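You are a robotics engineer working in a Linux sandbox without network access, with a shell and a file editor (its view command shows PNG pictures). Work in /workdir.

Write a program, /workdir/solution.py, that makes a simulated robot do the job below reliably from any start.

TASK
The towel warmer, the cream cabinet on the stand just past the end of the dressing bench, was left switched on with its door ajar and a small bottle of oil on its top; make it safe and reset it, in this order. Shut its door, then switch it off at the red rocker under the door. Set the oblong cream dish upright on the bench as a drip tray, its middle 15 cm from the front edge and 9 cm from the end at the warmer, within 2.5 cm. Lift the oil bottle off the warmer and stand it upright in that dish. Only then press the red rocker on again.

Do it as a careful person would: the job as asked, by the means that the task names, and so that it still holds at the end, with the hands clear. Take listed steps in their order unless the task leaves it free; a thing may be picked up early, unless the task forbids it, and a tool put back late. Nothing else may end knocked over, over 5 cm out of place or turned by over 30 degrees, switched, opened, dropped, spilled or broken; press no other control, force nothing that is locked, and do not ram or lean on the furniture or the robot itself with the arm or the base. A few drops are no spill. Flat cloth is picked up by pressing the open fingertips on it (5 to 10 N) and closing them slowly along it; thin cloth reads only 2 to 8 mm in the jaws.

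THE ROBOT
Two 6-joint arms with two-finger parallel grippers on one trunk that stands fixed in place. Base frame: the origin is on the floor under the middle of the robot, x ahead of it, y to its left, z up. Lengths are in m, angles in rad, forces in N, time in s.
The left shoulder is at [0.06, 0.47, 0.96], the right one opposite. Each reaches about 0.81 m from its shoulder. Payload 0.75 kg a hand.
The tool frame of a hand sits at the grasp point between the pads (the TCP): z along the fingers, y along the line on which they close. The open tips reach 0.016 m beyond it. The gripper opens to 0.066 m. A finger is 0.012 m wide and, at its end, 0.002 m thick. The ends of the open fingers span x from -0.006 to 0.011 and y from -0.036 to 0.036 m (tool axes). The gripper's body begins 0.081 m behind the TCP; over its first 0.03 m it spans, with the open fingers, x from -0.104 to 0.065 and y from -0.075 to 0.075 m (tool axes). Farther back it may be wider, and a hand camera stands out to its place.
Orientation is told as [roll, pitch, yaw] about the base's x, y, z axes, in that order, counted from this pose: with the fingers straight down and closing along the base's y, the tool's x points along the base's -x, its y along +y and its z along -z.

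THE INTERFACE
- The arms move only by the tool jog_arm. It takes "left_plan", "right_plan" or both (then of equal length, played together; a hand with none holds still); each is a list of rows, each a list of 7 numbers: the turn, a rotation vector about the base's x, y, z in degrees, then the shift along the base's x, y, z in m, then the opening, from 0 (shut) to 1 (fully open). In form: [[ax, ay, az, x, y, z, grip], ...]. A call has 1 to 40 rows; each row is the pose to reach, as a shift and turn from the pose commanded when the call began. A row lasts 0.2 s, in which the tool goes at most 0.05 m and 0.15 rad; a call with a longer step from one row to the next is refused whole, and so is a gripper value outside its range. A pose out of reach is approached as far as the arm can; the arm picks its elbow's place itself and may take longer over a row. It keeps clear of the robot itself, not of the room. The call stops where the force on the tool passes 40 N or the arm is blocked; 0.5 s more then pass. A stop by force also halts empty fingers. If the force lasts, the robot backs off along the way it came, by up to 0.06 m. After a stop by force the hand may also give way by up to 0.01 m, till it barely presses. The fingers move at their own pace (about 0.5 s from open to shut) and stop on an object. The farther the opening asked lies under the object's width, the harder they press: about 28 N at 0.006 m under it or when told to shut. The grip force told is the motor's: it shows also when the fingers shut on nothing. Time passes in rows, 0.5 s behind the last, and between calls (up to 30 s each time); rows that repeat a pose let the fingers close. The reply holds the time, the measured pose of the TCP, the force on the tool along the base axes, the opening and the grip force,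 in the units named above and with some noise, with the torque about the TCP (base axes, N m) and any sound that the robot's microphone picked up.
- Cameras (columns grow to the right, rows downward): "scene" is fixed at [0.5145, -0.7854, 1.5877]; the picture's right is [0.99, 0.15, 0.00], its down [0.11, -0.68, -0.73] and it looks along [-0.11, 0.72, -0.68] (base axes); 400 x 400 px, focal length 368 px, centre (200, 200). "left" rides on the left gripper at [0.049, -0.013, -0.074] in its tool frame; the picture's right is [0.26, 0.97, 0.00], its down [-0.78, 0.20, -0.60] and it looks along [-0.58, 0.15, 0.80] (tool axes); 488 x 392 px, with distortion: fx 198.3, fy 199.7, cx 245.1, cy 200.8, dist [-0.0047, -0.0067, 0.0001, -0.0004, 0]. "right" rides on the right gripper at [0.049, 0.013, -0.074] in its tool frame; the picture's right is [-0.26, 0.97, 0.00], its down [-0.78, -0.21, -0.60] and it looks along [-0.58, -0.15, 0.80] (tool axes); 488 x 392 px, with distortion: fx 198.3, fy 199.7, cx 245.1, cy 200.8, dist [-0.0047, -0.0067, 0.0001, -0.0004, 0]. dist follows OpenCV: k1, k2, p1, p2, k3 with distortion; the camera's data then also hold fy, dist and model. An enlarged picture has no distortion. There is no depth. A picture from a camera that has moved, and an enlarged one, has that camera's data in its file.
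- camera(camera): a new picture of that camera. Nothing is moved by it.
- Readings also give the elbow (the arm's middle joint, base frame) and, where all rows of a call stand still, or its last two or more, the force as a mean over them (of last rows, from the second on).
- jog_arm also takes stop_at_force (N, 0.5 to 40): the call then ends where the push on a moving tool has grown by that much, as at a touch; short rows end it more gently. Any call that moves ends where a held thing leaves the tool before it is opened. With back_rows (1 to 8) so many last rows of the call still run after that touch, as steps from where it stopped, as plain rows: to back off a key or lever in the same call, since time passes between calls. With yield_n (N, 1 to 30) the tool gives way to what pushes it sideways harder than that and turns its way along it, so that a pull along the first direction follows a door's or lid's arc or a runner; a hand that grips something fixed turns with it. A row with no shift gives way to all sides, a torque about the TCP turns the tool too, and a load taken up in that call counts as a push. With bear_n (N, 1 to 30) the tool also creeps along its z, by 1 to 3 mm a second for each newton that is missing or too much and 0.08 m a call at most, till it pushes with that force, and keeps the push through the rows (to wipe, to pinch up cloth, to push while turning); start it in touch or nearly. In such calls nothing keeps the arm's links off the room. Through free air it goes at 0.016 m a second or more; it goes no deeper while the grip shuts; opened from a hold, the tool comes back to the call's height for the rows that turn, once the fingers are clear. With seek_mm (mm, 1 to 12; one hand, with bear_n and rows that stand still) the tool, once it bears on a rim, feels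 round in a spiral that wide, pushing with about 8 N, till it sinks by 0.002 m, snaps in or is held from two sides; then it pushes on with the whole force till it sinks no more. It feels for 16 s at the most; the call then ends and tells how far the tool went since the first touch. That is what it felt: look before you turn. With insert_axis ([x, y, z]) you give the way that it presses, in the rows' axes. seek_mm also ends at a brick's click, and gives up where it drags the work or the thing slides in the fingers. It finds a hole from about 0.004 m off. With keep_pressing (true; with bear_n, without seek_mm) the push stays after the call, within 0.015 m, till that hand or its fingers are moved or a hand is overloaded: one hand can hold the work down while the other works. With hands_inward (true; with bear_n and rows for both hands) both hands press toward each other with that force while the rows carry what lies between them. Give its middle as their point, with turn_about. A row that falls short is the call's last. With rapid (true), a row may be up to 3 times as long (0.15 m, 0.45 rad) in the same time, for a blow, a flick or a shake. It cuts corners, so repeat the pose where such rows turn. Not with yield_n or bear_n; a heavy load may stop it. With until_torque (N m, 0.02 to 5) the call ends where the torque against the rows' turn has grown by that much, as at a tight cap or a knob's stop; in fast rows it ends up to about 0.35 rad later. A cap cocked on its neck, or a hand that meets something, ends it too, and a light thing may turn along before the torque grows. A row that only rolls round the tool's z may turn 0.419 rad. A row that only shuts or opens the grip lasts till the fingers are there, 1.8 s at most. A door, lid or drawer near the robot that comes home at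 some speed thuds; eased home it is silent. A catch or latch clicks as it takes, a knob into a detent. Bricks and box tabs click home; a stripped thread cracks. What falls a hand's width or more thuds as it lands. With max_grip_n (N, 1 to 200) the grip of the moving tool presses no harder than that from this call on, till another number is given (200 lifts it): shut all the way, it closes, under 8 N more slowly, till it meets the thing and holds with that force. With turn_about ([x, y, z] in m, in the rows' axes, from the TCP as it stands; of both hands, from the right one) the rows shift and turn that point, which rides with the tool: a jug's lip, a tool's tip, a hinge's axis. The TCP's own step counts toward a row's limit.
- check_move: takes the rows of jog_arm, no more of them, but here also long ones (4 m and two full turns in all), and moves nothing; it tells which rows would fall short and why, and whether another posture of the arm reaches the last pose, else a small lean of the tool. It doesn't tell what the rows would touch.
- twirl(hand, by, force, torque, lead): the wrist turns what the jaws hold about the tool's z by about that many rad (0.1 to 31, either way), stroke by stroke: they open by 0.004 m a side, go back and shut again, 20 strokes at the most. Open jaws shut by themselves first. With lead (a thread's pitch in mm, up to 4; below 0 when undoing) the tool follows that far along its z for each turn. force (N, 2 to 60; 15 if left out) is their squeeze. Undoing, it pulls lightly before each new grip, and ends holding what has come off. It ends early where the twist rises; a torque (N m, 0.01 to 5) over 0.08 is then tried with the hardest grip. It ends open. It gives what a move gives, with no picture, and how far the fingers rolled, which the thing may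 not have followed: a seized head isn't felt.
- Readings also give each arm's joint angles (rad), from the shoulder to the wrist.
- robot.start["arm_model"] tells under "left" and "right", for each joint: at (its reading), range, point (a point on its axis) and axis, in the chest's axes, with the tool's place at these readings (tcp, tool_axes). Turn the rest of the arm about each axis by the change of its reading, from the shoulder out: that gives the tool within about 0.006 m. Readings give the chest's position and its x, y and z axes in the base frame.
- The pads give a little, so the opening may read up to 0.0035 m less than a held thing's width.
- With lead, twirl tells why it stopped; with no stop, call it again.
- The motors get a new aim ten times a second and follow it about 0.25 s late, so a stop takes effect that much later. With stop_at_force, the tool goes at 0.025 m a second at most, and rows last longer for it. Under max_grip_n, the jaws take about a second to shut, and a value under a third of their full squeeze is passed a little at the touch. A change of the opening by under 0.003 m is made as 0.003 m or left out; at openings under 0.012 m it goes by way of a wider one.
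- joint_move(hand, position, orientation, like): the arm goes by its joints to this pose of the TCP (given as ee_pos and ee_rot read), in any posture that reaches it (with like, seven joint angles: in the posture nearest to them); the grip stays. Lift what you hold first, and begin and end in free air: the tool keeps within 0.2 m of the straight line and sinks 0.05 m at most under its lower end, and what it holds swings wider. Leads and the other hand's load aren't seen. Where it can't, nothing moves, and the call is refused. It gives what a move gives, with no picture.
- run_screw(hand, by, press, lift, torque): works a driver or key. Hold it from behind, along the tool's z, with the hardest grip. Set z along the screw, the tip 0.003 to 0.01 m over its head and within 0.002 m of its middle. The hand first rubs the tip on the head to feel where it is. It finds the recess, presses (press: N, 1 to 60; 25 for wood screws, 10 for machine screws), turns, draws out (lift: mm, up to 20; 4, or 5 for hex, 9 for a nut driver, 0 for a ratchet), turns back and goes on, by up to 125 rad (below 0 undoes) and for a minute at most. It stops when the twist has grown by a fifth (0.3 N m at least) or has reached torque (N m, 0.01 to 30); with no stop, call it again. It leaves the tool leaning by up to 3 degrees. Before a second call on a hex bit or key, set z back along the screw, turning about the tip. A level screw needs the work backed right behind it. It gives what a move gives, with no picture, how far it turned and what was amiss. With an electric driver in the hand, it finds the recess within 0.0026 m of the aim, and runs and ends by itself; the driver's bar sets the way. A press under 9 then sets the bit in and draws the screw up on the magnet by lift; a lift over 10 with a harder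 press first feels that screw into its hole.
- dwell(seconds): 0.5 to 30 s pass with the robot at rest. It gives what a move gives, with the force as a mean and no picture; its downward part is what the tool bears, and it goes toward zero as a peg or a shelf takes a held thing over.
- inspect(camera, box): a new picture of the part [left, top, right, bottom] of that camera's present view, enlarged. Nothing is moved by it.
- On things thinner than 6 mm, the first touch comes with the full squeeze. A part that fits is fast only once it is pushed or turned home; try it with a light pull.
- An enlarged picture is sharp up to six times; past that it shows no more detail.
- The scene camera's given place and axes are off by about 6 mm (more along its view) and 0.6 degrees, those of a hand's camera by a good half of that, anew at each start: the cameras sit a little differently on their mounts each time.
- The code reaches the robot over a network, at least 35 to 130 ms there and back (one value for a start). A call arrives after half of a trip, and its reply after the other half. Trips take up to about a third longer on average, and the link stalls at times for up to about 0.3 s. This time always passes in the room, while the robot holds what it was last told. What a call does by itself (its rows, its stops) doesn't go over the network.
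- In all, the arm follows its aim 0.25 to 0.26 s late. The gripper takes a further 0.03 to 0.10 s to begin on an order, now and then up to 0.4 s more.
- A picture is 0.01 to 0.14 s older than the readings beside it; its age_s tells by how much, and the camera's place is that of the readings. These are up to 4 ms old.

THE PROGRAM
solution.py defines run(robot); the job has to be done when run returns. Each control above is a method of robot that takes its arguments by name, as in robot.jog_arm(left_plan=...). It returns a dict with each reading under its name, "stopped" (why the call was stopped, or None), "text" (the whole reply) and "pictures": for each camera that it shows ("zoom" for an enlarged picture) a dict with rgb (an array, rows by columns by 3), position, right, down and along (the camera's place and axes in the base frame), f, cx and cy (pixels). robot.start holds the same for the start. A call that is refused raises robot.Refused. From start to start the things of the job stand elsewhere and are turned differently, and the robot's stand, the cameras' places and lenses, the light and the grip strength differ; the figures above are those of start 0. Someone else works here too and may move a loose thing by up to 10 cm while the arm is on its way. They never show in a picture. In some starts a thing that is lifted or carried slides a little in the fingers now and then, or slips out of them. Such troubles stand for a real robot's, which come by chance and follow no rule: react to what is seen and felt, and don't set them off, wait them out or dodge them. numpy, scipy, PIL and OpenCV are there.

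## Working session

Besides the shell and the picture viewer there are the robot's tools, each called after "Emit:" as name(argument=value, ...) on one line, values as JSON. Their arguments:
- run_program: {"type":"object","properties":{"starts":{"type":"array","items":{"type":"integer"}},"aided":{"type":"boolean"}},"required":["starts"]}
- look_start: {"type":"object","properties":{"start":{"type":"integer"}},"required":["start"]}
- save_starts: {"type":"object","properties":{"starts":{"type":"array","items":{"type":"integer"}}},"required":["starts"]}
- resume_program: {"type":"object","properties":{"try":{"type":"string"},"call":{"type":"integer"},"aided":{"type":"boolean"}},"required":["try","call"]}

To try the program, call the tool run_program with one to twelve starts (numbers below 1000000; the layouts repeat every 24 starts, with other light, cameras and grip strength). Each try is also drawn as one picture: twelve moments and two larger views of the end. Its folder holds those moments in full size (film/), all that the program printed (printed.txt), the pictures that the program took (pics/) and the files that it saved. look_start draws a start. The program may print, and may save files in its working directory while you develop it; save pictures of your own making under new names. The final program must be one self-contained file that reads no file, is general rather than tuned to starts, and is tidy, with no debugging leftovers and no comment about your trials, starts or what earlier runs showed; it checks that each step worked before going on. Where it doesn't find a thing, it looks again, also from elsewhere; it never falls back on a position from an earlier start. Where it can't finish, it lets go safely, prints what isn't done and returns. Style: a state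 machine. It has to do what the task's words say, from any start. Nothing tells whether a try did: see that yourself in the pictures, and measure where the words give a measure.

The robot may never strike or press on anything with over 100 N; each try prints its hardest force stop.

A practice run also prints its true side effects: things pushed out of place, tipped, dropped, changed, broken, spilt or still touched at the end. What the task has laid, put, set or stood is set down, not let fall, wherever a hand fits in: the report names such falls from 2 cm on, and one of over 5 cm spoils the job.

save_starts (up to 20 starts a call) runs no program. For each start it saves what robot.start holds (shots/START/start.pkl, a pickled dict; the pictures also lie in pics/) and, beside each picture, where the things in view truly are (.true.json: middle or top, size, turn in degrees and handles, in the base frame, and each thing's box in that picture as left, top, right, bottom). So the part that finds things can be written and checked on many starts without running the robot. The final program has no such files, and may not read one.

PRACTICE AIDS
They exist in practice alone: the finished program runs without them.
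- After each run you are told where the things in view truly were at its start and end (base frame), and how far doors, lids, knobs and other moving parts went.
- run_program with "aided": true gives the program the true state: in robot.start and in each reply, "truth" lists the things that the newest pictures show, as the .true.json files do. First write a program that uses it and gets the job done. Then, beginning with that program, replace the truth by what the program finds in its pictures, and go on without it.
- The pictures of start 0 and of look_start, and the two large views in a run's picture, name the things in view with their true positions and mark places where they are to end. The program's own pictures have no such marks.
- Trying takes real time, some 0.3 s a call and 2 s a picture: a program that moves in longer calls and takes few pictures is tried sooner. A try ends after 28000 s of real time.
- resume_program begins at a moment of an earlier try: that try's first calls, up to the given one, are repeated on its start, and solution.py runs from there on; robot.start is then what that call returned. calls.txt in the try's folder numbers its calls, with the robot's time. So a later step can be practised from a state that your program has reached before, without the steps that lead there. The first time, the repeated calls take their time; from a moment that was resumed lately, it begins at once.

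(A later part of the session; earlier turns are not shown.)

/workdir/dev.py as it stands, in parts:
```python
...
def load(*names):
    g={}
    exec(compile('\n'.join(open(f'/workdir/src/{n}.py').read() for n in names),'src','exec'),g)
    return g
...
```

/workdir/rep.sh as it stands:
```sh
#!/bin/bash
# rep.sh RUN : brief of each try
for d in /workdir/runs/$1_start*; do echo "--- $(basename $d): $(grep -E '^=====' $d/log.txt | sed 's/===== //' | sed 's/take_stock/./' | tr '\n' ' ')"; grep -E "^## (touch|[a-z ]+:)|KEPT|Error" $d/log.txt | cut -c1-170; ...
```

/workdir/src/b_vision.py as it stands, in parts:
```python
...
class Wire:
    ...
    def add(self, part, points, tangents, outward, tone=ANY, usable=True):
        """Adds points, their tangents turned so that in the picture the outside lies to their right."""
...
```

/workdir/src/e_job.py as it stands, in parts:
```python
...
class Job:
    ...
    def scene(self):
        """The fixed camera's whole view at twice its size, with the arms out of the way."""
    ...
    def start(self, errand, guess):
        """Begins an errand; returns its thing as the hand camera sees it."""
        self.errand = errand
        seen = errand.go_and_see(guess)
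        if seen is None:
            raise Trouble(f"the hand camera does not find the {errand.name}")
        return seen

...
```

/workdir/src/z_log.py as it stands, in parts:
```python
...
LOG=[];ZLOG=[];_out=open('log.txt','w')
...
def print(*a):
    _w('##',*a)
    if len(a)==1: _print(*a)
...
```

Emit:
run_program(starts=[32,34,33,41,42,43,44,45,46,47,48,49], aided=true)

```text
start 32: the program ran to its end; ended at 303 s after 274 calls; force stops 0; side effects: none; picture: runs/020_start32/film.png
truly, at the start (base frame, m): towel warmer door middle [0.488, 0.393, 0.999], turned to 25.0 degrees (shut 0.0, open 110.0); soap dish middle [0.559, -0.288, 0.862], turned 180.0 degrees; dressing bench top top [0.84, -0.76, 0.85], turned -180.0 degrees; oil dropper bottle middle [0.63, 0.29, 1.18], turned 180.0 degrees; lid middle [0.63, 0.29, 1.214], turned -180.0 degrees
truly, at the end (base frame, m): towel warmer door middle [0.577, 0.379, 0.999], turned to 0.0 degrees (shut 0.0, open 110.0); towel warmer switch middle [0.578, 0.23, 0.834], turned to 7.0 degrees (shut -7.0, open 7.0); soap dish middle [0.602, -0.08, 0.862], turned -179.0 degrees; oil dropper bottle middle [0.601, -0.08, 0.899], turned 151.0 degrees
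truly, parts that move: towel warmer door turns from 0 (shut) to 110 (open) degrees: 25 at the start, 0 to 25 on the way, 0 at the end; towel warmer switch turns from -7 (shut) to 7 (open) degrees: 7 at the start, -7 to 7 on the way, 7 at the end; bench top left drawer slides from 0 (shut) to 430 (open) mm: 0 at the start, 0 to 0 on the way, 0 at the end
done

start 34: the program ran to its end; ended at 271 s after 241 calls; force stops 0; side effects: none; picture: runs/020_start34/film.png
truly, at the start (base frame, m): towel warmer door middle [0.388, 0.293, 0.999], turned to 25.0 degrees (shut 0.0, open 110.0); soap dish middle [0.412, -0.208, 0.862], turned 180.0 degrees; oil dropper bottle middle [0.53, 0.19, 1.18], turned 180.0 degrees; lid middle [0.53, 0.19, 1.214], turned -180.0 degrees; rubber duck middle [0.633, -0.51, 0.888], turned -140.0 degrees
truly, at the end (base frame, m): towel warmer door middle [0.477, 0.279, 0.999], turned to 0.0 degrees (shut 0.0, open 110.0); towel warmer switch middle [0.478, 0.13, 0.834], turned to 7.0 degrees (shut -7.0, open 7.0); soap dish middle [0.503, -0.182, 0.862], turned -180.0 degrees; oil dropper bottle middle [0.504, -0.184, 0.899], turned 135.0 degrees
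truly, parts that move: towel warmer door turns from 0 (shut) to 110 (open) degrees: 25 at the start, 0 to 25 on the way, 0 at the end; towel warmer switch turns from -7 (shut) to 7 (open) degrees: 7 at the start, -7 to 7 on the way, 7 at the end; bench top left drawer slides from 0 (shut) to 430 (open) mm: 0 at the start, 0 to 0 on the way, 0 at the end
done

start 33: the program ran to its end; ended at 270 s after 231 calls; force stops 0; side effects: none; picture: runs/020_start33/film.png
truly, at the start (base frame, m): towel warmer door middle [0.538, 0.293, 0.999], turned to 25.0 degrees (shut 0.0, open 110.0); soap dish middle [0.545, -0.335, 0.862], turned -180.0 degrees; dressing bench top top [0.89, -0.86, 0.85], turned -180.0 degrees; oil dropper bottle middle [0.68, 0.19, 1.18], turned 180.0 degrees
truly, at the end (base frame, m): towel warmer door middle [0.627, 0.279, 0.999], turned to 0.0 degrees (shut 0.0, open 110.0); towel warmer switch middle [0.628, 0.13, 0.834], turned to 7.0 degrees (shut -7.0, open 7.0); soap dish middle [0.653, -0.185, 0.862], turned 180.0 degrees; oil dropper bottle middle [0.654, -0.185, 0.899], turned 141.0 degrees
truly, parts that move: towel warmer door turns from 0 (shut) to 110 (open) degrees: 25 at the start, 0 to 25 on the way, 0 at the end; towel warmer switch turns from -7 (shut) to 7 (open) degrees: 7 at the start, -7 to 7 on the way, 7 at the end; bench top left drawer slides from 0 (shut) to 430 (open) mm: 0 at the start, 0 to 0 on the way, 0 at the end
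done

start 41: the program ran to its end; ended at 201 s after 173 calls; force stops 2, the hardest at 40 N; side effects: bath oil/cap is still touched; picture: runs/020_start41/film.png
truly, at the start (base frame, m): towel warmer door middle [0.538, 0.343, 0.999], turned to 25.0 degrees (shut 0.0, open 110.0); soap dish middle [0.591, -0.193, 0.862], turned 180.0 degrees; dressing bench top top [0.89, -0.81, 0.85], turned -180.0 degrees; oil dropper bottle middle [0.68, 0.24, 1.18], turned 180.0 degrees; lid middle [0.68, 0.24, 1.214], turned -180.0 degrees
truly, at the end (base frame, m): towel warmer door middle [0.627, 0.329, 0.999], turned to 0.0 degrees (shut 0.0, open 110.0); towel warmer switch middle [0.628, 0.18, 0.834], turned to -7.0 degrees (shut -7.0, open 7.0); soap dish middle [0.654, -0.13, 0.862], turned -179.0 degrees; oil dropper bottle middle [0.55, 0.014, 0.944], turned 159.0 degrees; lid middle [0.55, 0.014, 0.979], turned 159.0 degrees; cream rolled towel middle [0.85, -0.22, 0.893], turned -90.0 degrees
truly, parts that move: towel warmer door turns from 0 (shut) to 110 (open) degrees: 25 at the start, 0 to 25 on the way, 0 at the end; towel warmer switch turns from -7 (shut) to 7 (open) degrees: 7 at the start, -7 to 7 on the way, -7 at the end; bench top left drawer slides from 0 (shut) to 430 (open) mm: 0 at the start, 0 to 0 on the way, 0 at the end
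stand the bottle: the right arm was stopped in row 2 (right hand): the force on the tool passed its limit at 40 N (the readings are from after the stop); the commanded pose is now the measured one
EXC IndexError: too many indices for array: array is 1-dimensional, but 2 were indexed

start 42: the program ran to its end; ended at 258 s after 241 calls; force stops 0; side effects: none; picture: runs/020_start42/film.png
truly, at the start (base frame, m): towel warmer door middle [0.438, 0.343, 0.999], turned to 25.0 degrees (shut 0.0, open 110.0); soap dish middle [0.564, -0.249, 0.862], turned 180.0 degrees; dressing bench top top [0.79, -0.81, 0.85], turned -180.0 degrees; oil dropper bottle middle [0.58, 0.24, 1.18], turned 180.0 degrees; lid middle [0.58, 0.24, 1.214], turned -180.0 degrees
truly, at the end (base frame, m): towel warmer door middle [0.527, 0.329, 0.999], turned to 0.0 degrees (shut 0.0, open 110.0); towel warmer switch middle [0.528, 0.18, 0.834], turned to 7.0 degrees (shut -7.0, open 7.0); soap dish middle [0.555, -0.138, 0.862], turned 180.0 degrees; oil dropper bottle middle [0.555, -0.14, 0.899], turned 137.0 degrees
truly, parts that move: towel warmer door turns from 0 (shut) to 110 (open) degrees: 25 at the start, 0 to 25 on the way, 0 at the end; towel warmer switch turns from -7 (shut) to 7 (open) degrees: 7 at the start, -7 to 7 on the way, 7 at the end; bench top left drawer slides from 0 (shut) to 430 (open) mm: 0 at the start, 0 to 0 on the way, 0 at the end
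done

start 43: the program ran to its end; ended at 254 s after 239 calls; force stops 0; side effects: none; picture: runs/020_start43/film.png
truly, at the start (base frame, m): towel warmer door middle [0.438, 0.343, 0.999], turned to 25.0 degrees (shut 0.0, open 110.0); soap dish middle [0.501, -0.315, 0.862], turned 180.0 degrees; dressing bench top top [0.79, -0.81, 0.85], turned -180.0 degrees; oil dropper bottle middle [0.58, 0.24, 1.18], turned 180.0 degrees; lid middle [0.58, 0.24, 1.214], turned -180.0 degrees
truly, at the end (base frame, m): towel warmer door middle [0.527, 0.329, 0.999], turned to 0.0 degrees (shut 0.0, open 110.0); towel warmer switch middle [0.528, 0.18, 0.834], turned to 7.0 degrees (shut -7.0, open 7.0); soap dish middle [0.555, -0.135, 0.862], turned 180.0 degrees; oil dropper bottle middle [0.554, -0.134, 0.899], turned 141.0 degrees
truly, parts that move: towel warmer door turns from 0 (shut) to 110 (open) degrees: 25 at the start, 0 to 25 on the way, 0 at the end; towel warmer switch turns from -7 (shut) to 7 (open) degrees: 7 at the start, -7 to 7 on the way, 7 at the end; bench top left drawer slides from 0 (shut) to 430 (open) mm: 0 at the start, 0 to 0 on the way, 0 at the end
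done

start 44: the program ran to its end; ended at 285 s after 266 calls; force stops 0; side effects: none; picture: runs/020_start44/film.png
truly, at the start (base frame, m): towel warmer door middle [0.538, 0.293, 0.999], turned to 25.0 degrees (shut 0.0, open 110.0); soap dish middle [0.693, -0.356, 0.862], turned 180.0 degrees; dressing bench top top [0.89, -0.86, 0.85], turned -180.0 degrees; oil dropper bottle middle [0.68, 0.19, 1.18], turned 180.0 degrees
truly, at the end (base frame, m): towel warmer door middle [0.627, 0.279, 0.999], turned to 0.0 degrees (shut 0.0, open 110.0); towel warmer switch middle [0.628, 0.13, 0.834], turned to 7.0 degrees (shut -7.0, open 7.0); soap dish middle [0.66, -0.183, 0.862], turned 180.0 degrees; oil dropper bottle middle [0.659, -0.184, 0.899], turned 147.0 degrees
truly, parts that move: towel warmer door turns from 0 (shut) to 110 (open) degrees: 25 at the start, 0 to 25 on the way, 0 at the end; towel warmer switch turns from -7 (shut) to 7 (open) degrees: 7 at the start, -7 to 7 on the way, 7 at the end; bench top left drawer slides from 0 (shut) to 430 (open) mm: 0 at the start, 0 to 0 on the way, 0 at the end
done

start 45: the program ran to its end; ended at 190 s after 171 calls; force stops 2, the hardest at 40 N; side effects: bath oil is still touched; bath oil/cap is still touched; picture: runs/020_start45/film.png
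truly, at the start (base frame, m): towel warmer door middle [0.538, 0.343, 0.999], turned to 25.0 degrees (shut 0.0, open 110.0); soap dish middle [0.57, -0.28, 0.862], turned 180.0 degrees; dressing bench top top [0.89, -0.81, 0.85], turned -180.0 degrees; oil dropper bottle middle [0.68, 0.24, 1.18], turned 180.0 degrees; lid middle [0.68, 0.24, 1.214], turned -180.0 degrees
truly, at the end (base frame, m): towel warmer door middle [0.627, 0.329, 0.999], turned to 0.0 degrees (shut 0.0, open 110.0); towel warmer switch middle [0.628, 0.18, 0.834], turned to -7.0 degrees (shut -7.0, open 7.0); soap dish middle [0.652, -0.133, 0.862], turned -180.0 degrees; oil dropper bottle middle [0.559, -0.003, 0.93], turned 155.0 degrees; lid middle [0.559, -0.003, 0.964], turned 155.0 degrees; cream rolled towel middle [0.85, -0.22, 0.893], turned -90.0 degrees
truly, parts that move: towel warmer door turns from 0 (shut) to 110 (open) degrees: 25 at the start, 0 to 25 on the way, 0 at the end; towel warmer switch turns from -7 (shut) to 7 (open) degrees: 7 at the start, -7 to 7 on the way, -7 at the end; bench top left drawer slides from 0 (shut) to 430 (open) mm: 0 at the start, 0 to 0 on the way, 0 at the end
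stand the bottle: the right arm was stopped in row 3 (right hand): the force on the tool passed its limit at 40 N (the readings are from after the stop); the commanded pose is now the measured one
EXC IndexError: too many indices for array: array is 1-dimensional, but 2 were indexed

start 46: the program ran to its end; ended at 281 s after 243 calls; force stops 0; side effects: none; picture: runs/020_start46/film.png
truly, at the start (base frame, m): towel warmer door middle [0.438, 0.343, 0.999], turned to 25.0 degrees (shut 0.0, open 110.0); soap dish middle [0.592, -0.252, 0.862], turned 180.0 degrees; dressing bench top top [0.79, -0.81, 0.85], turned -180.0 degrees; oil dropper bottle middle [0.58, 0.24, 1.18], turned 180.0 degrees; lid middle [0.58, 0.24, 1.214], turned -180.0 degrees
truly, at the end (base frame, m): towel warmer door middle [0.527, 0.329, 0.999], turned to 0.0 degrees (shut 0.0, open 110.0); towel warmer switch middle [0.528, 0.18, 0.834], turned to 7.0 degrees (shut -7.0, open 7.0); soap dish middle [0.556, -0.132, 0.862], turned -179.0 degrees; oil dropper bottle middle [0.556, -0.133, 0.899], turned 135.0 degrees
truly, parts that move: towel warmer door turns from 0 (shut) to 110 (open) degrees: 25 at the start, 0 to 25 on the way, 0 at the end; towel warmer switch turns from -7 (shut) to 7 (open) degrees: 7 at the start, -7 to 7 on the way, 7 at the end; bench top left drawer slides from 0 (shut) to 430 (open) mm: 0 at the start, 0 to 0 on the way, 0 at the end
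done

start 47: the program ran to its end; ended at 260 s after 237 calls; force stops 0; side effects: none; picture: runs/020_start47/film.png
truly, at the start (base frame, m): towel warmer door middle [0.438, 0.343, 0.999], turned to 25.0 degrees (shut 0.0, open 110.0); soap dish middle [0.574, -0.204, 0.862], turned 180.0 degrees; dressing bench top top [0.79, -0.81, 0.85], turned -180.0 degrees; oil dropper bottle middle [0.58, 0.24, 1.18], turned 180.0 degrees; lid middle [0.58, 0.24, 1.214], turned -180.0 degrees
truly, at the end (base frame, m): towel warmer door middle [0.527, 0.329, 0.999], turned to 0.0 degrees (shut 0.0, open 110.0); towel warmer switch middle [0.528, 0.18, 0.834], turned to 7.0 degrees (shut -7.0, open 7.0); soap dish middle [0.554, -0.134, 0.862], turned -179.0 degrees; oil dropper bottle middle [0.555, -0.135, 0.899], turned 135.0 degrees
truly, parts that move: towel warmer door turns from 0 (shut) to 110 (open) degrees: 25 at the start, 0 to 25 on the way, 0 at the end; towel warmer switch turns from -7 (shut) to 7 (open) degrees: 7 at the start, -7 to 7 on the way, 7 at the end; bench top left drawer slides from 0 (shut) to 430 (open) mm: 0 at the start, 0 to 0 on the way, 0 at the end
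done

start 48: the program ran to its end; ended at 383 s after 345 calls; force stops 0; side effects: none; picture: runs/020_start48/film.png
truly, at the start (base frame, m): towel warmer door middle [0.488, 0.293, 0.999], turned to 25.0 degrees (shut 0.0, open 110.0); soap dish middle [0.593, -0.429, 0.862], turned 180.0 degrees; oil dropper bottle middle [0.63, 0.19, 1.18], turned 180.0 degrees; lid middle [0.63, 0.19, 1.214], turned -180.0 degrees
truly, at the end (base frame, m): towel warmer door middle [0.577, 0.279, 0.999], turned to 0.0 degrees (shut 0.0, open 110.0); towel warmer switch middle [0.578, 0.13, 0.834], turned to 7.0 degrees (shut -7.0, open 7.0); soap dish middle [0.606, -0.185, 0.862], turned 180.0 degrees; oil dropper bottle middle [0.607, -0.186, 0.899], turned 137.0 degrees
truly, parts that move: towel warmer door turns from 0 (shut) to 110 (open) degrees: 25 at the start, 0 to 25 on the way, 0 at the end; towel warmer switch turns from -7 (shut) to 7 (open) degrees: 7 at the start, -7 to 7 on the way, 7 at the end; bench top left drawer slides from 0 (shut) to 430 (open) mm: 0 at the start, 0 to 0 on the way, 0 at the end
done

start 49: the program ran to its end; ended at 274 s after 250 calls; force stops 0; side effects: none; picture: runs/020_start49/film.png
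truly, at the start (base frame, m): towel warmer door middle [0.388, 0.293, 0.999], turned to 25.0 degrees (shut 0.0, open 110.0); soap dish middle [0.468, -0.259, 0.862], turned 180.0 degrees; dressing bench top top [0.74, -0.86, 0.85], turned -180.0 degrees; oil dropper bottle middle [0.53, 0.19, 1.18], turned 180.0 degrees; lid middle [0.53, 0.19, 1.214], turned -180.0 degrees; rubber duck middle [0.629, -0.51, 0.888], turned -140.0 degrees
truly, at the end (base frame, m): towel warmer door middle [0.477, 0.279, 0.999], turned to 0.0 degrees (shut 0.0, open 110.0); towel warmer switch middle [0.478, 0.13, 0.834], turned to 7.0 degrees (shut -7.0, open 7.0); soap dish middle [0.505, -0.185, 0.862], turned -179.0 degrees; oil dropper bottle middle [0.505, -0.184, 0.899], turned 137.0 degrees
truly, parts that move: towel warmer door turns from 0 (shut) to 110 (open) degrees: 25 at the start, 0 to 25 on the way, 0 at the end; towel warmer switch turns from -7 (shut) to 7 (open) degrees: 7 at the start, -7 to 7 on the way, 7 at the end; bench top left drawer slides from 0 (shut) to 430 (open) mm: 0 at the start, 0 to 0 on the way, 0 at the end
done
```

```bash
cd /workdir && ./rep.sh 020 2>&1 | cut -c1-200; for s in 41 45; do echo "=========== $s"; awk '/===== stand_bottle/{f=1} f' runs/020_start$s/log.txt | cut -c1-230 | head -70; done
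```

```text
--- 020_start32: survey shut_door switch_off . set_dish . fetch_bottle . stand_bottle . switch_on look_over clear_hands 
## touch [ 0.6132 -0.0844  0.8631] [ 0.6107 -0.0822  0.8533] 0.8529411764705882 [ 0.0025 -0.0022  0.0003]
## touch [ 0.6081 -0.0801  0.8629] [ 0.6113 -0.082   0.8529] 0.7794117647058824 [-0.0032  0.0019  0.0005]
## touch [ 0.6134 -0.0818  0.8631] [ 0.6112 -0.0822  0.8531] 0.75 [0.0022 0.0004 0.0005]
## touch [ 0.6098 -0.0814  0.863 ] [ 0.6106 -0.082   0.8532] 0.7352941176470589 [-0.0009  0.0006  0.0003]
      truth bottle [0.601, -0.08, 0.899] 0
--- 020_start33: survey shut_door switch_off . set_dish . fetch_bottle . stand_bottle . switch_on look_over clear_hands 
## touch [ 0.6589 -0.1833  0.8638] [ 0.658  -0.1837  0.8537] 0.7205882352941176 [0.0009 0.0005 0.0006]
      truth bottle [0.654, -0.185, 0.899] 0
--- 020_start34: survey shut_door switch_off . set_dish . fetch_bottle . stand_bottle . switch_on look_over clear_hands 
## touch [ 0.5031 -0.1826  0.8602] [ 0.5039 -0.1812  0.8501] 0.8382352941176471 [-0.0007 -0.0014  0.0006]
      truth bottle [0.504, -0.184, 0.899] 0
--- 020_start41: survey shut_door switch_off . set_dish . fetch_bottle . stand_bottle clear_hands 
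## stand the bottle: the right arm was stopped in row 2 (right hand): the force on the tool passed its limit at 40 N (the readings are from after the stop); the commanded
IndexError: too many indices for array: array is 1-dimensional, but 2 were indexed
      truth bottle [0.55, 0.014, 0.944] 1
--- 020_start42: survey shut_door switch_off . set_dish . fetch_bottle . stand_bottle . switch_on look_over clear_hands 
## touch [ 0.559  -0.1446  0.8617] [ 0.5589 -0.1429  0.8518] 0.8088235294117647 [ 0.0001 -0.0017  0.0004]
      truth bottle [0.555, -0.14, 0.899] 0
--- 020_start43: survey shut_door switch_off . set_dish . fetch_bottle . stand_bottle . switch_on look_over clear_hands 
## touch [ 0.5485 -0.1293  0.8585] [ 0.5495 -0.13    0.8489] 0.75 [-0.001   0.0007  0.0001]
      truth bottle [0.554, -0.134, 0.899] 0
--- 020_start44: survey shut_door switch_off . set_dish . fetch_bottle . stand_bottle . switch_on look_over clear_hands 
## touch [ 0.6534 -0.1807  0.8561] [ 0.6584 -0.1809  0.8463] 0.7941176470588235 [-0.005   0.0003  0.0003]
## touch [ 0.6639 -0.181   0.8564] [ 0.6578 -0.1808  0.8466] 0.7058823529411765 [ 0.0061 -0.0001  0.0002]
## touch [ 0.6568 -0.1819  0.8563] [ 0.6576 -0.1809  0.8466] 0.7205882352941176 [-0.0008 -0.001   0.0002]
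      truth bottle [0.659, -0.184, 0.899] 0
--- 020_start45: survey shut_door switch_off . set_dish . fetch_bottle . stand_bottle clear_hands 
## stand the bottle: the right arm was stopped in row 3 (right hand): the force on the tool passed its limit at 40 N (the readings are from after the stop); the commanded
IndexError: too many indices for array: array is 1-dimensional, but 2 were indexed
      truth bottle [0.559, -0.003, 0.93] 0
--- 020_start46: survey shut_door switch_off . set_dish . fetch_bottle . stand_bottle . switch_on look_over clear_hands 
## touch [ 0.5487 -0.1241  0.8568] [ 0.5483 -0.1237  0.8472] 0.8235294117647058 [ 0.0003 -0.0004  0.0001]
      truth bottle [0.556, -0.133, 0.899] 0
--- 020_start47: survey shut_door switch_off . set_dish . fetch_bottle . stand_bottle . switch_on look_over clear_hands 
## touch [ 0.5587 -0.1319  0.8602] [ 0.5588 -0.1315  0.8503] 0.75 [-0.     -0.0005  0.0004]
      truth bottle [0.555, -0.135, 0.899] 0
--- 020_start48: survey shut_door switch_off . set_dish . set_dish . set_dish . fetch_bottle . stand_bottle . switch_on look_over clear_hands 
## touch [ 0.6024 -0.1713  0.8597] [ 0.6046 -0.1722  0.8493] 0.7941176470588235 [-0.0022  0.001   0.0009]
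## touch [ 0.6062 -0.1751  0.8597] [ 0.6036 -0.1724  0.85  ] 0.7794117647058824 [ 0.0027 -0.0028  0.0002]
## touch [ 0.6019 -0.171   0.8596] [ 0.6047 -0.1725  0.8493] 0.7941176470588235 [-0.0028  0.0016  0.0008]
## touch [ 0.6055 -0.1738  0.8597] [ 0.6035 -0.172   0.8498] 0.75 [ 0.0019 -0.0019  0.0004]
      truth bottle [0.607, -0.186, 0.899] 0
--- 020_start49: survey shut_door switch_off . set_dish . fetch_bottle . stand_bottle . switch_on look_over clear_hands 
## touch [ 0.5069 -0.1904  0.857 ] [ 0.5038 -0.1901  0.8471] 0.7352941176470589 [ 0.0031 -0.0002  0.0004]
## touch [ 0.5033 -0.1887  0.8574] [ 0.5039 -0.1902  0.8473] 0.7352941176470589 [-0.0006  0.0015  0.0006]
      truth bottle [0.505, -0.184, 0.899] 0
=========== 41
===== stand_bottle
[154] t=175.1 r grip p=[ 0.168  -0.6847  1.161 ]  w=0.0659 F=[0.7, 1.1, -1.7] 
[156] t=182.4 r glide p=[ 0.5048 -0.0239  0.9447] err=[-4.7 -3.7  0.8] rot=0.6 w=0.0659 F=[-14.6, -16.0, -1.0] 
[157] t=183.3 r glide p=[ 0.5107 -0.021   0.9437] err=[ 1.2 -0.9 -0.2] rot=0.3 w=0.0659 F=[-14.1, -13.6, -0.9] 
[158] look right off=[ 0.3  0.1  0.1 -1.6  0.4  3.2]
[158] sight bottle (array([0.5532, 0.0166, 0.7958]), -0.0, 0.88, 0.4)
[159] t=185.9 r grip p=[ 0.5083 -0.0175  0.9437]  w=0.0659 F=[-8.3, -8.0, 0.7] 
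[160] t=187.2 r glide p=[ 0.5318 -0.0042  0.9123] err=[-0.2  0.4  0.3] rot=0.2 w=0.0659 F=[-19.7, -17.4, -1.2] 
[161] follow bottle (array([0.5531, 0.0165, 0.7962]), -0.0, 0.84, 0.4)
[162] t=188.5 r glide p=[0.5436 0.0059 0.8912] err=[ 0.3 -0.7 -0.7] rot=0.4 w=0.0659 F=[-21.4, -19.9, -1.0] 
[163] follow bottle (array([0.553 , 0.0159, 0.7964]), -0.0, 0.94, 0.3)
[164] t=190.1 r glide p=[0.555  0.0155 0.8748] err=[ 1.5 -0.8  1.5] rot=0.3 w=0.0659 F=[-22.5, -22.9, 0.2] 
[165] follow bottle (array([0.5528, 0.0155, 0.7967]), 0.0, 0.98, 0.2)
      truth bottle [0.554, 0.02, 0.841] 1
      truth lid [0.554, 0.019, 0.875] 1
[166] t=193.1 r grip p=[0.5562 0.0162 0.8746]  w=0.0224 F=[7.3, 5.9, 3.7] 
      truth bottle [0.553, 0.018, 0.854] 2
      truth lid [0.553, 0.017, 0.888] 2
[167] t=194.7 r glide p=[0.555  0.0153 0.8876] err=[ 0.1 -0.  -7.2] rot=0.6 w=0.0224 F=[8.8, 8.7, -7.1] 
      truth bottle [0.552, 0.017, 0.86] 2
      truth lid [0.553, 0.017, 0.895] 2
[168] t=195.7 r glide p=[0.5543 0.0146 0.8937] err=[-0.6 -0.7 -1.1] rot=0.4 w=0.0224 F=[-2.6, -1.6, -8.8] 
[169] hold bottle d=[-1.2  0.1 -1. ] turn=[-1.  -0.9  0.8] up=[ 0.008 -0.022  1.   ] foot=[0.552  0.0147 0.8171]  0.66
      truth bottle [0.555, 0.019, 0.928] 0
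      truth lid [0.555, 0.019, 0.963] 0
[170] t=197.7 r glide p=[0.5569 0.0177 0.9627] err=[ 2.5  0.6 -3.8] rot=0.2 w=0.0224 F=[-25.2, -25.5, -6.8] 
      truth bottle [0.553, 0.019, 0.933] 0
      truth lid [0.553, 0.019, 0.968] 0
[171] t=198.5 r glide p=[0.5554 0.0182 0.9665] err=[ 1.1  1.1 -0. ] rot=0.2 w=0.0224 F=[27.5, 25.6, 1.1] 
      truth bottle [0.552, 0.015, 0.942] 0
      truth lid [0.552, 0.015, 0.976] 0
[172] t=199.5 r glide p=[0.5538 0.0142 0.9764] err=[-29.  101.5   9.9] rot=8.2 w=0.0224 F=[-25.2, -25.5, -7.8] stopped in row 2 (right hand): the force on the tool passed its limit at 40 N (the readings are from after the stop); t
## stand the bottle: the right arm was stopped in row 2 (right hand): the force on the tool passed its limit at 40 N (the readings are from after the stop); the commanded pose is now the measured one
===== clear_hands
      truth bottle [0.55, 0.014, 0.944] 1
      truth lid [0.55, 0.014, 0.979] 1
[173] t=200.7 r glide p=[0.5516 0.0128 0.979 ] err=[-2.8 -4.3 12.5] rot=0.5 w=0.0224 F=[11.3, 10.4, 4.7] stopped (right hand): the force on the tool passed its limit at 40 N (the readings are from after the stop); the commanded po
Traceback (most recent call last):
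  File "solution.py", line 1365, in run
    state, troubles = action(), 0
                      ~~~~~~^^
  File "solution.py", line 1423, in g
    def g(self): _w('=====',name);return f(self)
                                         ~^^^^^^
  File "solution.py", line 1291, in stand_bottle
    errand.carry(np.array([*beside[:2], OVER_RIM]))
    ~~~~~~~~~~~~^^^^^^^^^^^^^^^^^^^^^^^^^^^^^^^^^^^
  File "solution.py", line 952, in carry
    self.arm.settle(*self.carrying(foot), pace)
    ~~~~~~~~~~~~~~~^^^^^^^^^^^^^^^^^^^^^^^^^^^^
  File "solution.py", line 796, in settle
    self.glide(pos, axes, pace)
    ~~~~~~~~~~^^^^^^^^^^^^^^^^^
  File "solution.py", line 1385, in g
    try: return f(self,*a,**k)
                ~^^^^^^^^^^^^^
  File "solution.py", line 792, in glide
    self._check()
    ~~~~~~~~~~~^^
  File "solution.py", line 757, in _check
    raise Trouble(f"the {self.side} arm was {self.stopped}")
<run_path>.Trouble: the right arm was stopped in row 2 (right hand): the force on the tool passed its limit at 40 N (the readings are from after the stop); the commanded pose is now the measured one

During handling of the above exception, another exception occurred:

Traceback (most recent call last):
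  File "solution.py", line 1442, in run
    try: _run(_R(robot))
         ~~~~^^^^^^^^^^^
  File "solution.py", line 1368, in run
=========== 45
===== stand_bottle
[153] t=166.9 r grip p=[ 0.1696 -0.6838  1.1576]  w=0.066 F=[0.0, 1.3, 0.6] 
[155] t=173.9 r glide p=[ 0.5084 -0.0275  0.9421] err=[-2.  -2.5 -1.5] rot=0.7 w=0.066 F=[-15.7, -15.0, -2.1] 
[156] t=174.7 r glide p=[ 0.5115 -0.0249  0.944 ] err=[1.1 0.1 0.5] rot=0.4 w=0.066 F=[-14.9, -16.2, -1.4] 
[157] look right off=[-0.3 -0.1 -0.1  1.1 -0.3  2.2]
[157] sight bottle (array([0.5549, 0.0166, 0.799 ]), -0.0, 0.94, 0.8)
[158] t=176.8 r grip p=[ 0.5116 -0.0242  0.9439]  w=0.066 F=[-13.4, -15.0, 0.0] 
[159] t=177.9 r glide p=[ 0.535  -0.0061  0.9135] err=[ 0.8 -1.5 -1.8] rot=0.6 w=0.066 F=[-19.0, -18.6, -2.4] 
[160] follow bottle (array([0.5544, 0.0158, 0.7996]), -0.0, 0.82, 0.7)
[161] t=179.2 r glide p=[0.5454 0.0054 0.8953] err=[ 0.3 -0.6 -0.1] rot=0.4 w=0.066 F=[-20.9, -21.0, -0.7] 
[162] follow bottle (array([0.5543, 0.0155, 0.8   ]), -0.0, 0.98, 0.7)
[163] t=180.6 r glide p=[0.5542 0.0166 0.876 ] err=[-1.1  0.5 -0.7] rot=0.2 w=0.066 F=[-23.3, -23.7, -0.1] 
[164] follow bottle (array([0.5541, 0.0152, 0.8009]), 0.0, 0.94, 0.5)
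      truth bottle [0.551, 0.015, 0.84] 1
      truth lid [0.551, 0.015, 0.875] 1
[165] t=183.2 r grip p=[0.5551 0.0178 0.8757]  w=0.0211 F=[-3.6, -3.5, 2.3] 
      truth bottle [0.549, 0.014, 0.858] 1
      truth lid [0.548, 0.014, 0.892] 1
[166] t=184.8 r glide p=[0.5527 0.0172 0.8924] err=[-0.9  0.9 -3.6] rot=0.5 w=0.0211 F=[21.8, 20.1, -3.7] 
      truth bottle [0.551, 0.014, 0.862] 2
      truth lid [0.55, 0.015, 0.897] 2
[167] t=185.6 r glide p=[0.5543 0.0176 0.898 ] err=[0.7 1.3 2. ] rot=0.6 w=0.0211 F=[20.7, 20.4, -2.8] 
[168] hold bottle d=[ 0.8 -0.6 -1.4] turn=[ 1.1 -1.  -0.8] up=[-0.036 -0.002  0.999] foot=[0.5547 0.0156 0.8235]  0.69
      truth bottle [0.553, 0.014, 0.93] 1
      truth lid [0.553, 0.014, 0.964] 1
[169] t=187.7 r glide p=[0.5576 0.0176 0.9657] err=[1.2 0.2 1.2] rot=0.5 w=0.0211 F=[-26.1, -24.7, -6.5] 
      truth bottle [0.557, -0.002, 0.93] 0
      truth lid [0.557, -0.002, 0.964] 0
[170] t=188.8 r glide p=[0.5617 0.0016 0.9654] err=[-21.6  90.7   0.9] rot=7.1 w=0.0211 F=[-26.3, -25.1, -8.5] stopped in row 3 (right hand): the force on the tool passed its limit at 40 N (the readings are from after the stop); t
## stand the bottle: the right arm was stopped in row 3 (right hand): the force on the tool passed its limit at 40 N (the readings are from after the stop); the commanded pose is now the measured one
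===== clear_hands
      truth bottle [0.559, -0.003, 0.93] 0
      truth lid [0.559, -0.003, 0.964] 0
[171] t=190.0 r glide p=[ 0.5643 -0.0002  0.9659] err=[  7.8 -17.6   1.4] rot=1.6 w=0.0211 F=[16.3, 14.8, 5.6] stopped (right hand): the force on the tool passed its limit at 40 N (the readings are from after the stop); the comman
Traceback (most recent call last):
  File "solution.py", line 1365, in run
    state, troubles = action(), 0
                      ~~~~~~^^
  File "solution.py", line 1423, in g
    def g(self): _w('=====',name);return f(self)
                                         ~^^^^^^
  File "solution.py", line 1291, in stand_bottle
    errand.carry(np.array([*beside[:2], OVER_RIM]))
    ~~~~~~~~~~~~^^^^^^^^^^^^^^^^^^^^^^^^^^^^^^^^^^^
  File "solution.py", line 952, in carry
    self.arm.settle(*self.carrying(foot), pace)
    ~~~~~~~~~~~~~~~^^^^^^^^^^^^^^^^^^^^^^^^^^^^
  File "solution.py", line 796, in settle
    self.glide(pos, axes, pace)
    ~~~~~~~~~~^^^^^^^^^^^^^^^^^
  File "solution.py", line 1385, in g
    try: return f(self,*a,**k)
                ~^^^^^^^^^^^^^
  File "solution.py", line 792, in glide
    self._check()
    ~~~~~~~~~~~^^
  File "solution.py", line 757, in _check
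    raise Trouble(f"the {self.side} arm was {self.stopped}")
<run_path>.Trouble: the right arm was stopped in row 3 (right hand): the force on the tool passed its limit at 40 N (the readings are from after the stop); the commanded pose is now the measured one

During handling of the above exception, another exception occurred:

Traceback (most recent call last):
  File "solution.py", line 1442, in run
    try: _run(_R(robot))
         ~~~~^^^^^^^^^^^
  File "solution.py", line 1368, in run
    job.clear_hands()
    ~~~~~~~~~~~~~~~^^
  File "solution.py", line 1423, in g
```

View /workdir/runs/020_start41/film.png

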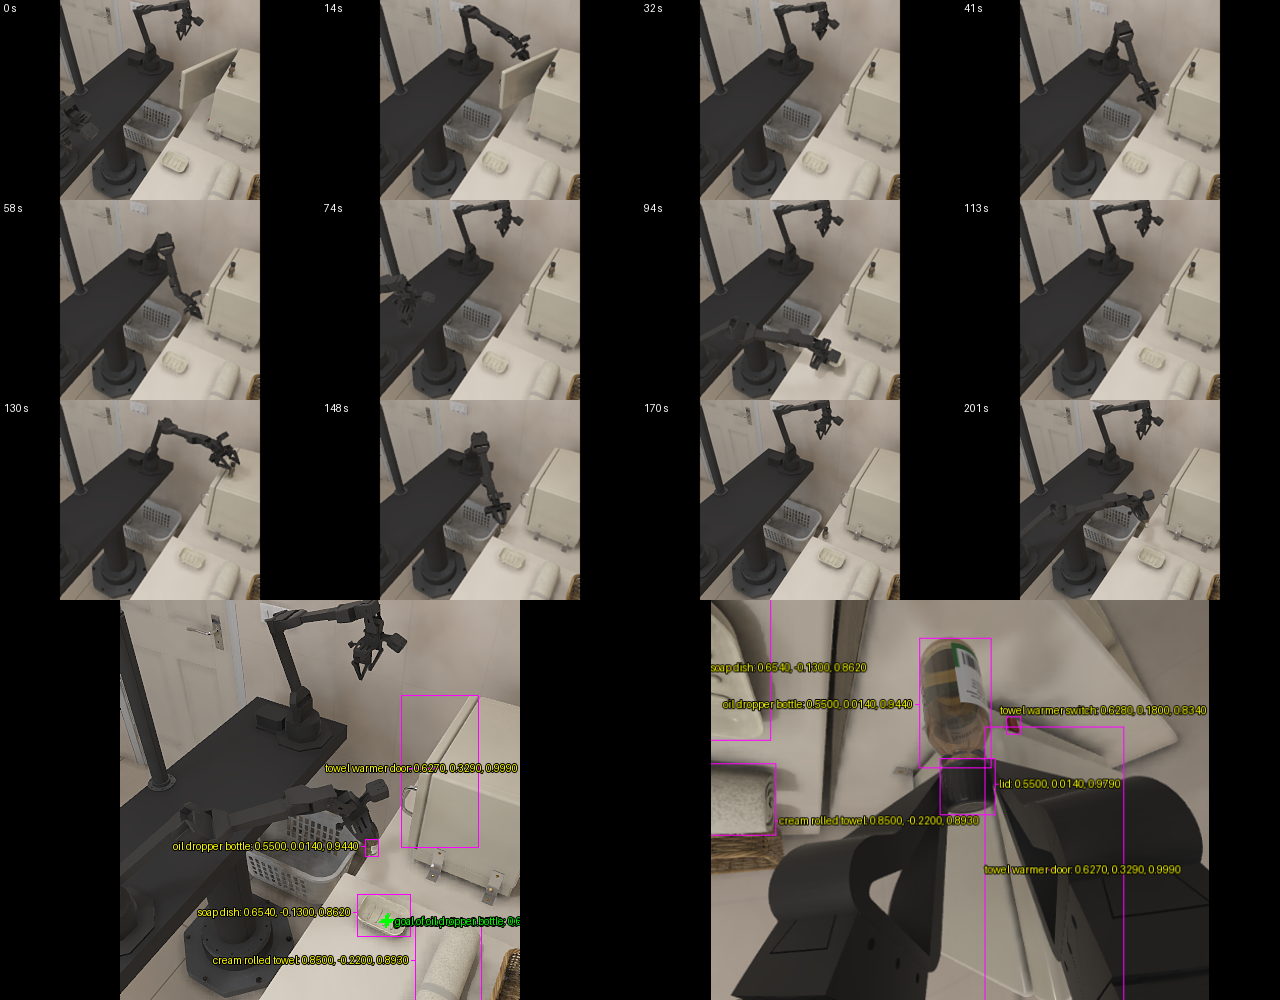

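```bash
cd /workdir && tail -22 runs/020_start41/log.txt | cut -c1-160; head -c 600 runs/020_start41/calls.txt; ls runs/020_start41; cat dev.py | head -40
```

```text
    errand.put_back()
    ~~~~~~~~~~~~~~~^^
  File "solution.py", line 976, in put_back
    self.arm.glide(*self.carrying(foot))
    ~~~~~~~~~~~~~~^^^^^^^^^^^^^^^^^^^^^^
  File "solution.py", line 1385, in g
    try: return f(self,*a,**k)
                ~^^^^^^^^^^^^^
  File "solution.py", line 791, in glide
    self._play([self._lead(joints) for joints in path[first:first + 30]], learn)
    ~~~~~~~~~~^^^^^^^^^^^^^^^^^^^^^^^^^^^^^^^^^^^^^^^^^^^^^^^^^^^^^^^^^^^^^^^^^^
  File "solution.py", line 1385, in g
    try: return f(self,*a,**k)
                ~^^^^^^^^^^^^^
  File "solution.py", line 777, in _play
    pos, axes = self.forward(self.aim)
                ~~~~~~~~~~~~^^^^^^^^^^
  File "solution.py", line 632, in forward
    upper = turn(joints[..., 0, :] * UP) @ turn(joints[..., 1, :] * EY)
                 ~~~~~~^^^^^^^^^^^
IndexError: too many indices for array: array is 1-dimensional, but 2 were indexed

1 2.1 s joint_move
2 2.2 s camera
3 2.3 s inspect
4 2.4 s inspect
5 2.8 s inspect
6 2.9 s inspect
7 6.4 s joint_move
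8 8.0 s jog_arm
9 8.9 s joint_move
10 11.9 s jog_arm
11 12.0 s camera
12 13.5 s jog_arm
13 14.3 s jog_arm
14 15.1 s jog_arm
15 15.9 s jog_arm
16 16.7 s jog_arm
17 17.5 s jog_arm
18 18.3 s jog_arm
19 19.1 s jog_arm
20 19.9 s jog_arm
21 20.7 s jog_arm
22 21.5 s jog_arm
23 22.3 s jog_arm
24 23.1 s jog_arm
25 24.0 s jog_arm
26 25.0 s jog_arm
27 25.8 s jog_arm
28 26.6 s jog_arm
29 27.4 s jog_arm
30 28.8 s jog_arm
31 31.8 s jog_arm
32 32.8 s joint_move
33 33.6 s joint_move
34 33.7 s ccalls.txt
film
film.png
log.pkl
log.txt
pics
printed.txt
solution.py
zlog.pkl
import glob
from util import *
def load(*names):
    g={}
    exec(compile('\n'.join(open(f'/workdir/src/{n}.py').read() for n in names),'src','exec'),g)
    return g
def draw(m,fit=None,img=None,scale=1):
    view,P,T,S,U=m
    im=(view.rgb if img is None else img).copy()
    if scale!=1 and img is None: im=cv2.resize(im,None,fx=scale,fy=scale,interpolation=cv2.INTER_CUBIC)
    px=(view.project(P)+0.5)*scale-0.5
    for k,(p,u) in enumerate(zip(px,U)):
        if u and np.abs(p).max()<5000:
            col=(0,255,0) if fit is None or fit.hits[k] else (255,0,0)
            cv2.circle(im,(int(p[0]*16),int(p[1]*16)),20,col,-1,cv2.LINE_AA,4)
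    return im
def sheet(ims,cols,out='v/a.png',scale=1):
    ims=[cv2.resize(i,None,fx=scale,fy=scale,interpolation=cv2.INTER_AREA) for i in ims]
    h=max(i.shape[0] for i in ims);w=max(i.shape[1] for i in ims)
    M=np.zeros((h*((len(ims)+cols-1)//cols),w*cols,3),np.uint8)
    for k,i in enumerate(ims): M[k//cols*h:k//cols*h+i.shape[0],k%cols*w:k%cols*w+i.shape[1]]=i
    Image.fromarray(M).save(out)
def mosaic2(d,first=1):
    c=mosaic(d,first);base=loadpic(d+'/pics/000_scene.png')['rgb'].astype(np.float32)
    im=c['rgb'].astype(np.float32)
    for r in (0,1):
        for k in (0,1):
            t=im[r*400:r*400+400,k*400:k*400+400];b=base[r*200:r*200+200,k*200:k*200+200]
            t*=np.median((b+1)/(cv2.resize(t,(200,200),interpolation=cv2.INTER_AREA)+1),axis=(0,1))
    c['rgb']=np.clip(im,0,255).astype(np.uint8);return c
def dw(fit,scale=1,img=None):
    w=fit.wire;return draw((w.view,w.points,0,0,fit.seen),fit,img,scale)
def crop(fit,size=300,pad=1.35):
    w=fit.wire;px=w.view.project(w.points[w.usable]);c=(px.min(0)+px.max(0))/2;h=max(np.ptp(px,axis=0).max()*pad/2,8);k=size/2/h
    im=cv2.warpAffine(w.view.rgb,np.array([[k,0,size/2-k*c[0]],[0,k,size/2-k*c[1]]]),(size,size),flags=cv2.INTER_CUBIC)
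    for p,u,hit in zip((w.view.project(w.points)-c)*k+size/2,fit.seen,fit.hits):
        if u: cv2.circle(im,(int(p[0]*16),int(p[1]*16)),20,(0,255,0) if hit else (255,0,0),-1,cv2.LINE_AA,4)
    return im
def bundle(g,model,D0,SD,views,starts,spread,faint=.012,its=5,reaches=(12,8,5,4,3)):
    names=list(D0);D=dict(D0);C=[np.array(s,float) for s in starts];spread=np.array(spread);m=len(spread);n=len(names);N=n+m*len(views)
```

```bash
cd /workdir && cat > t_str.py <<'E'
import pickle,glob,re,numpy as np,json
st=pickle.load(open(sorted(glob.glob('shots/*/start.pkl'))[0],'rb'))
m=st['arm_model']['right'];ch=np.array([m['point'][k] for k in (1,3,5)]+[m['tcp']])+st['chest position']
L=np.linalg.norm(np.diff(ch,axis=0),axis=1);print(L,ch[0])
rows=[]
for d in sorted(glob.glob('runs/01[789]_*')+glob.glob('runs/020_*')):
    try: LOG=pickle.load(open(d+'/log.pkl','rb'))
    except Exception: continue
    txt=open(d+'/log.txt').read()
    G={int(a):(s,np.array(eval(f))) for a,s,f in re.findall(r'\[(\d+)\] t=\S+ (\w) glide .* F=(\[[^\]]*\])',txt)}
    for n,side,_,_,w,(p,R),off in LOG:
        if n-1 in G:
            sh=ch[0]*[1,1 if side=='right' else -1,1]
            s=np.linalg.norm(p-L[2]*R[:,2]-sh)/L[:2].sum()
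            rows.append((s,np.linalg.norm(G[n-1][1]),side=='right',d))
S=np.array([r[:3] for r in rows],float)
for a,b in zip([0,.8,.85,.9,.92,.94,.95,.96,.97,.98],[.8,.85,.9,.92,.94,.95,.96,.97,.98,1]):
    for side in (0,1):
        k=(S[:,0]>=a)&(S[:,0]<b)&(S[:,2]==side)
        if k.any(): 
            c=S[k,1]*np.sin(2*np.arccos(S[k,0]))
            print(a,b,'LR'[side],k.sum(),np.percentile(S[k,1],[50,90,100]).round(1),np.percentile(c,[50,90,100]).round(1))
lay=set()
for f in glob.glob('shots/*/pics/*scene.true.json')+glob.glob('shots/*/*scene.true.json'):
    t=json.load(open(f));t=t if isinstance(t,list) else t.get('things',t)
    D={x['name']:x for x in t}
    try: lay.add((tuple(np.round(D['towel warmer door']['centre'][:2],3)),tuple(np.round(D['soap dish']['centre'][:2],3))))
    except Exception as e: print(f,e);break
for l in sorted(lay): print([tuple(map(float,x)) for x in l])
E
python3 t_str.py
```

```text
[0.30582389 0.30000563 0.19980383] [ 0.0601 -0.4699  0.96  ]
0 0.8 L 330 [12.8 16.2 19.6] [11.4 16.  19.2]
0 0.8 R 244 [14.1 17.7 20.9] [13.8 17.6 20.9]
0.8 0.85 L 21 [18.8 20.  21.4] [17.7 18.5 19.7]
0.8 0.85 R 102 [18.4 20.7 27.6] [17.1 19.3 25.1]
0.85 0.9 L 22 [22.2 25.1 25.6] [18.8 20.1 20.4]
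0.85 0.9 R 81 [20.7 23.6 29.1] [17.6 19.7 24.3]
0.9 0.92 L 5 [23.6 26.7 28.1] [17.6 19.6 20.4]
0.9 0.92 R 42 [23.5 27.  31.2] [17.9 20.5 24. ]
0.92 0.94 L 5 [27.9 28.5 28.8] [19.9 20.5 20.8]
0.92 0.94 R 46 [26.  29.8 32.8] [17.4 20.1 22.7]
0.94 0.95 L 3 [26.2 27.9 28.3] [16.8 17.2 17.4]
0.94 0.95 R 11 [30.1 33.2 33.4] [18.6 19.7 19.9]
0.95 0.96 R 8 [31.5 35.  39.1] [18.3 20.1 22.5]
0.96 0.97 R 9 [35.2 36.9 38.9] [18.  18.9 19.9]
0.98 1 R 5 [10.8 16.3 17.9] [0.9 2.5 2.7]
[(0.388, 0.293), (0.412, -0.208)]
[(0.388, 0.293), (0.417, -0.188)]
[(0.388, 0.293), (0.458, -0.288)]
[(0.388, 0.293), (0.468, -0.259)]
[(0.438, 0.343), (0.501, -0.315)]
[(0.438, 0.343), (0.564, -0.249)]
[(0.438, 0.343), (0.574, -0.204)]
[(0.438, 0.343), (0.592, -0.252)]
[(0.438, 0.443), (0.482, -0.242)]
[(0.438, 0.443), (0.602, -0.167)]
[(0.438, 0.443), (0.604, -0.256)]
[(0.438, 0.443), (0.619, -0.302)]
[(0.438, 0.443), (0.622, -0.184)]
[(0.488, 0.293), (0.537, -0.203)]
[(0.488, 0.293), (0.593, -0.429)]
[(0.488, 0.393), (0.559, -0.288)]
[(0.488, 0.393), (0.564, -0.273)]
[(0.488, 0.393), (0.662, -0.259)]
[(0.538, 0.293), (0.545, -0.335)]
[(0.538, 0.293), (0.693, -0.356)]
[(0.538, 0.343), (0.558, -0.358)]
[(0.538, 0.343), (0.57, -0.28)]
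[(0.538, 0.343), (0.591, -0.193)]
[(0.538, 0.343), (0.618, -0.234)]
```

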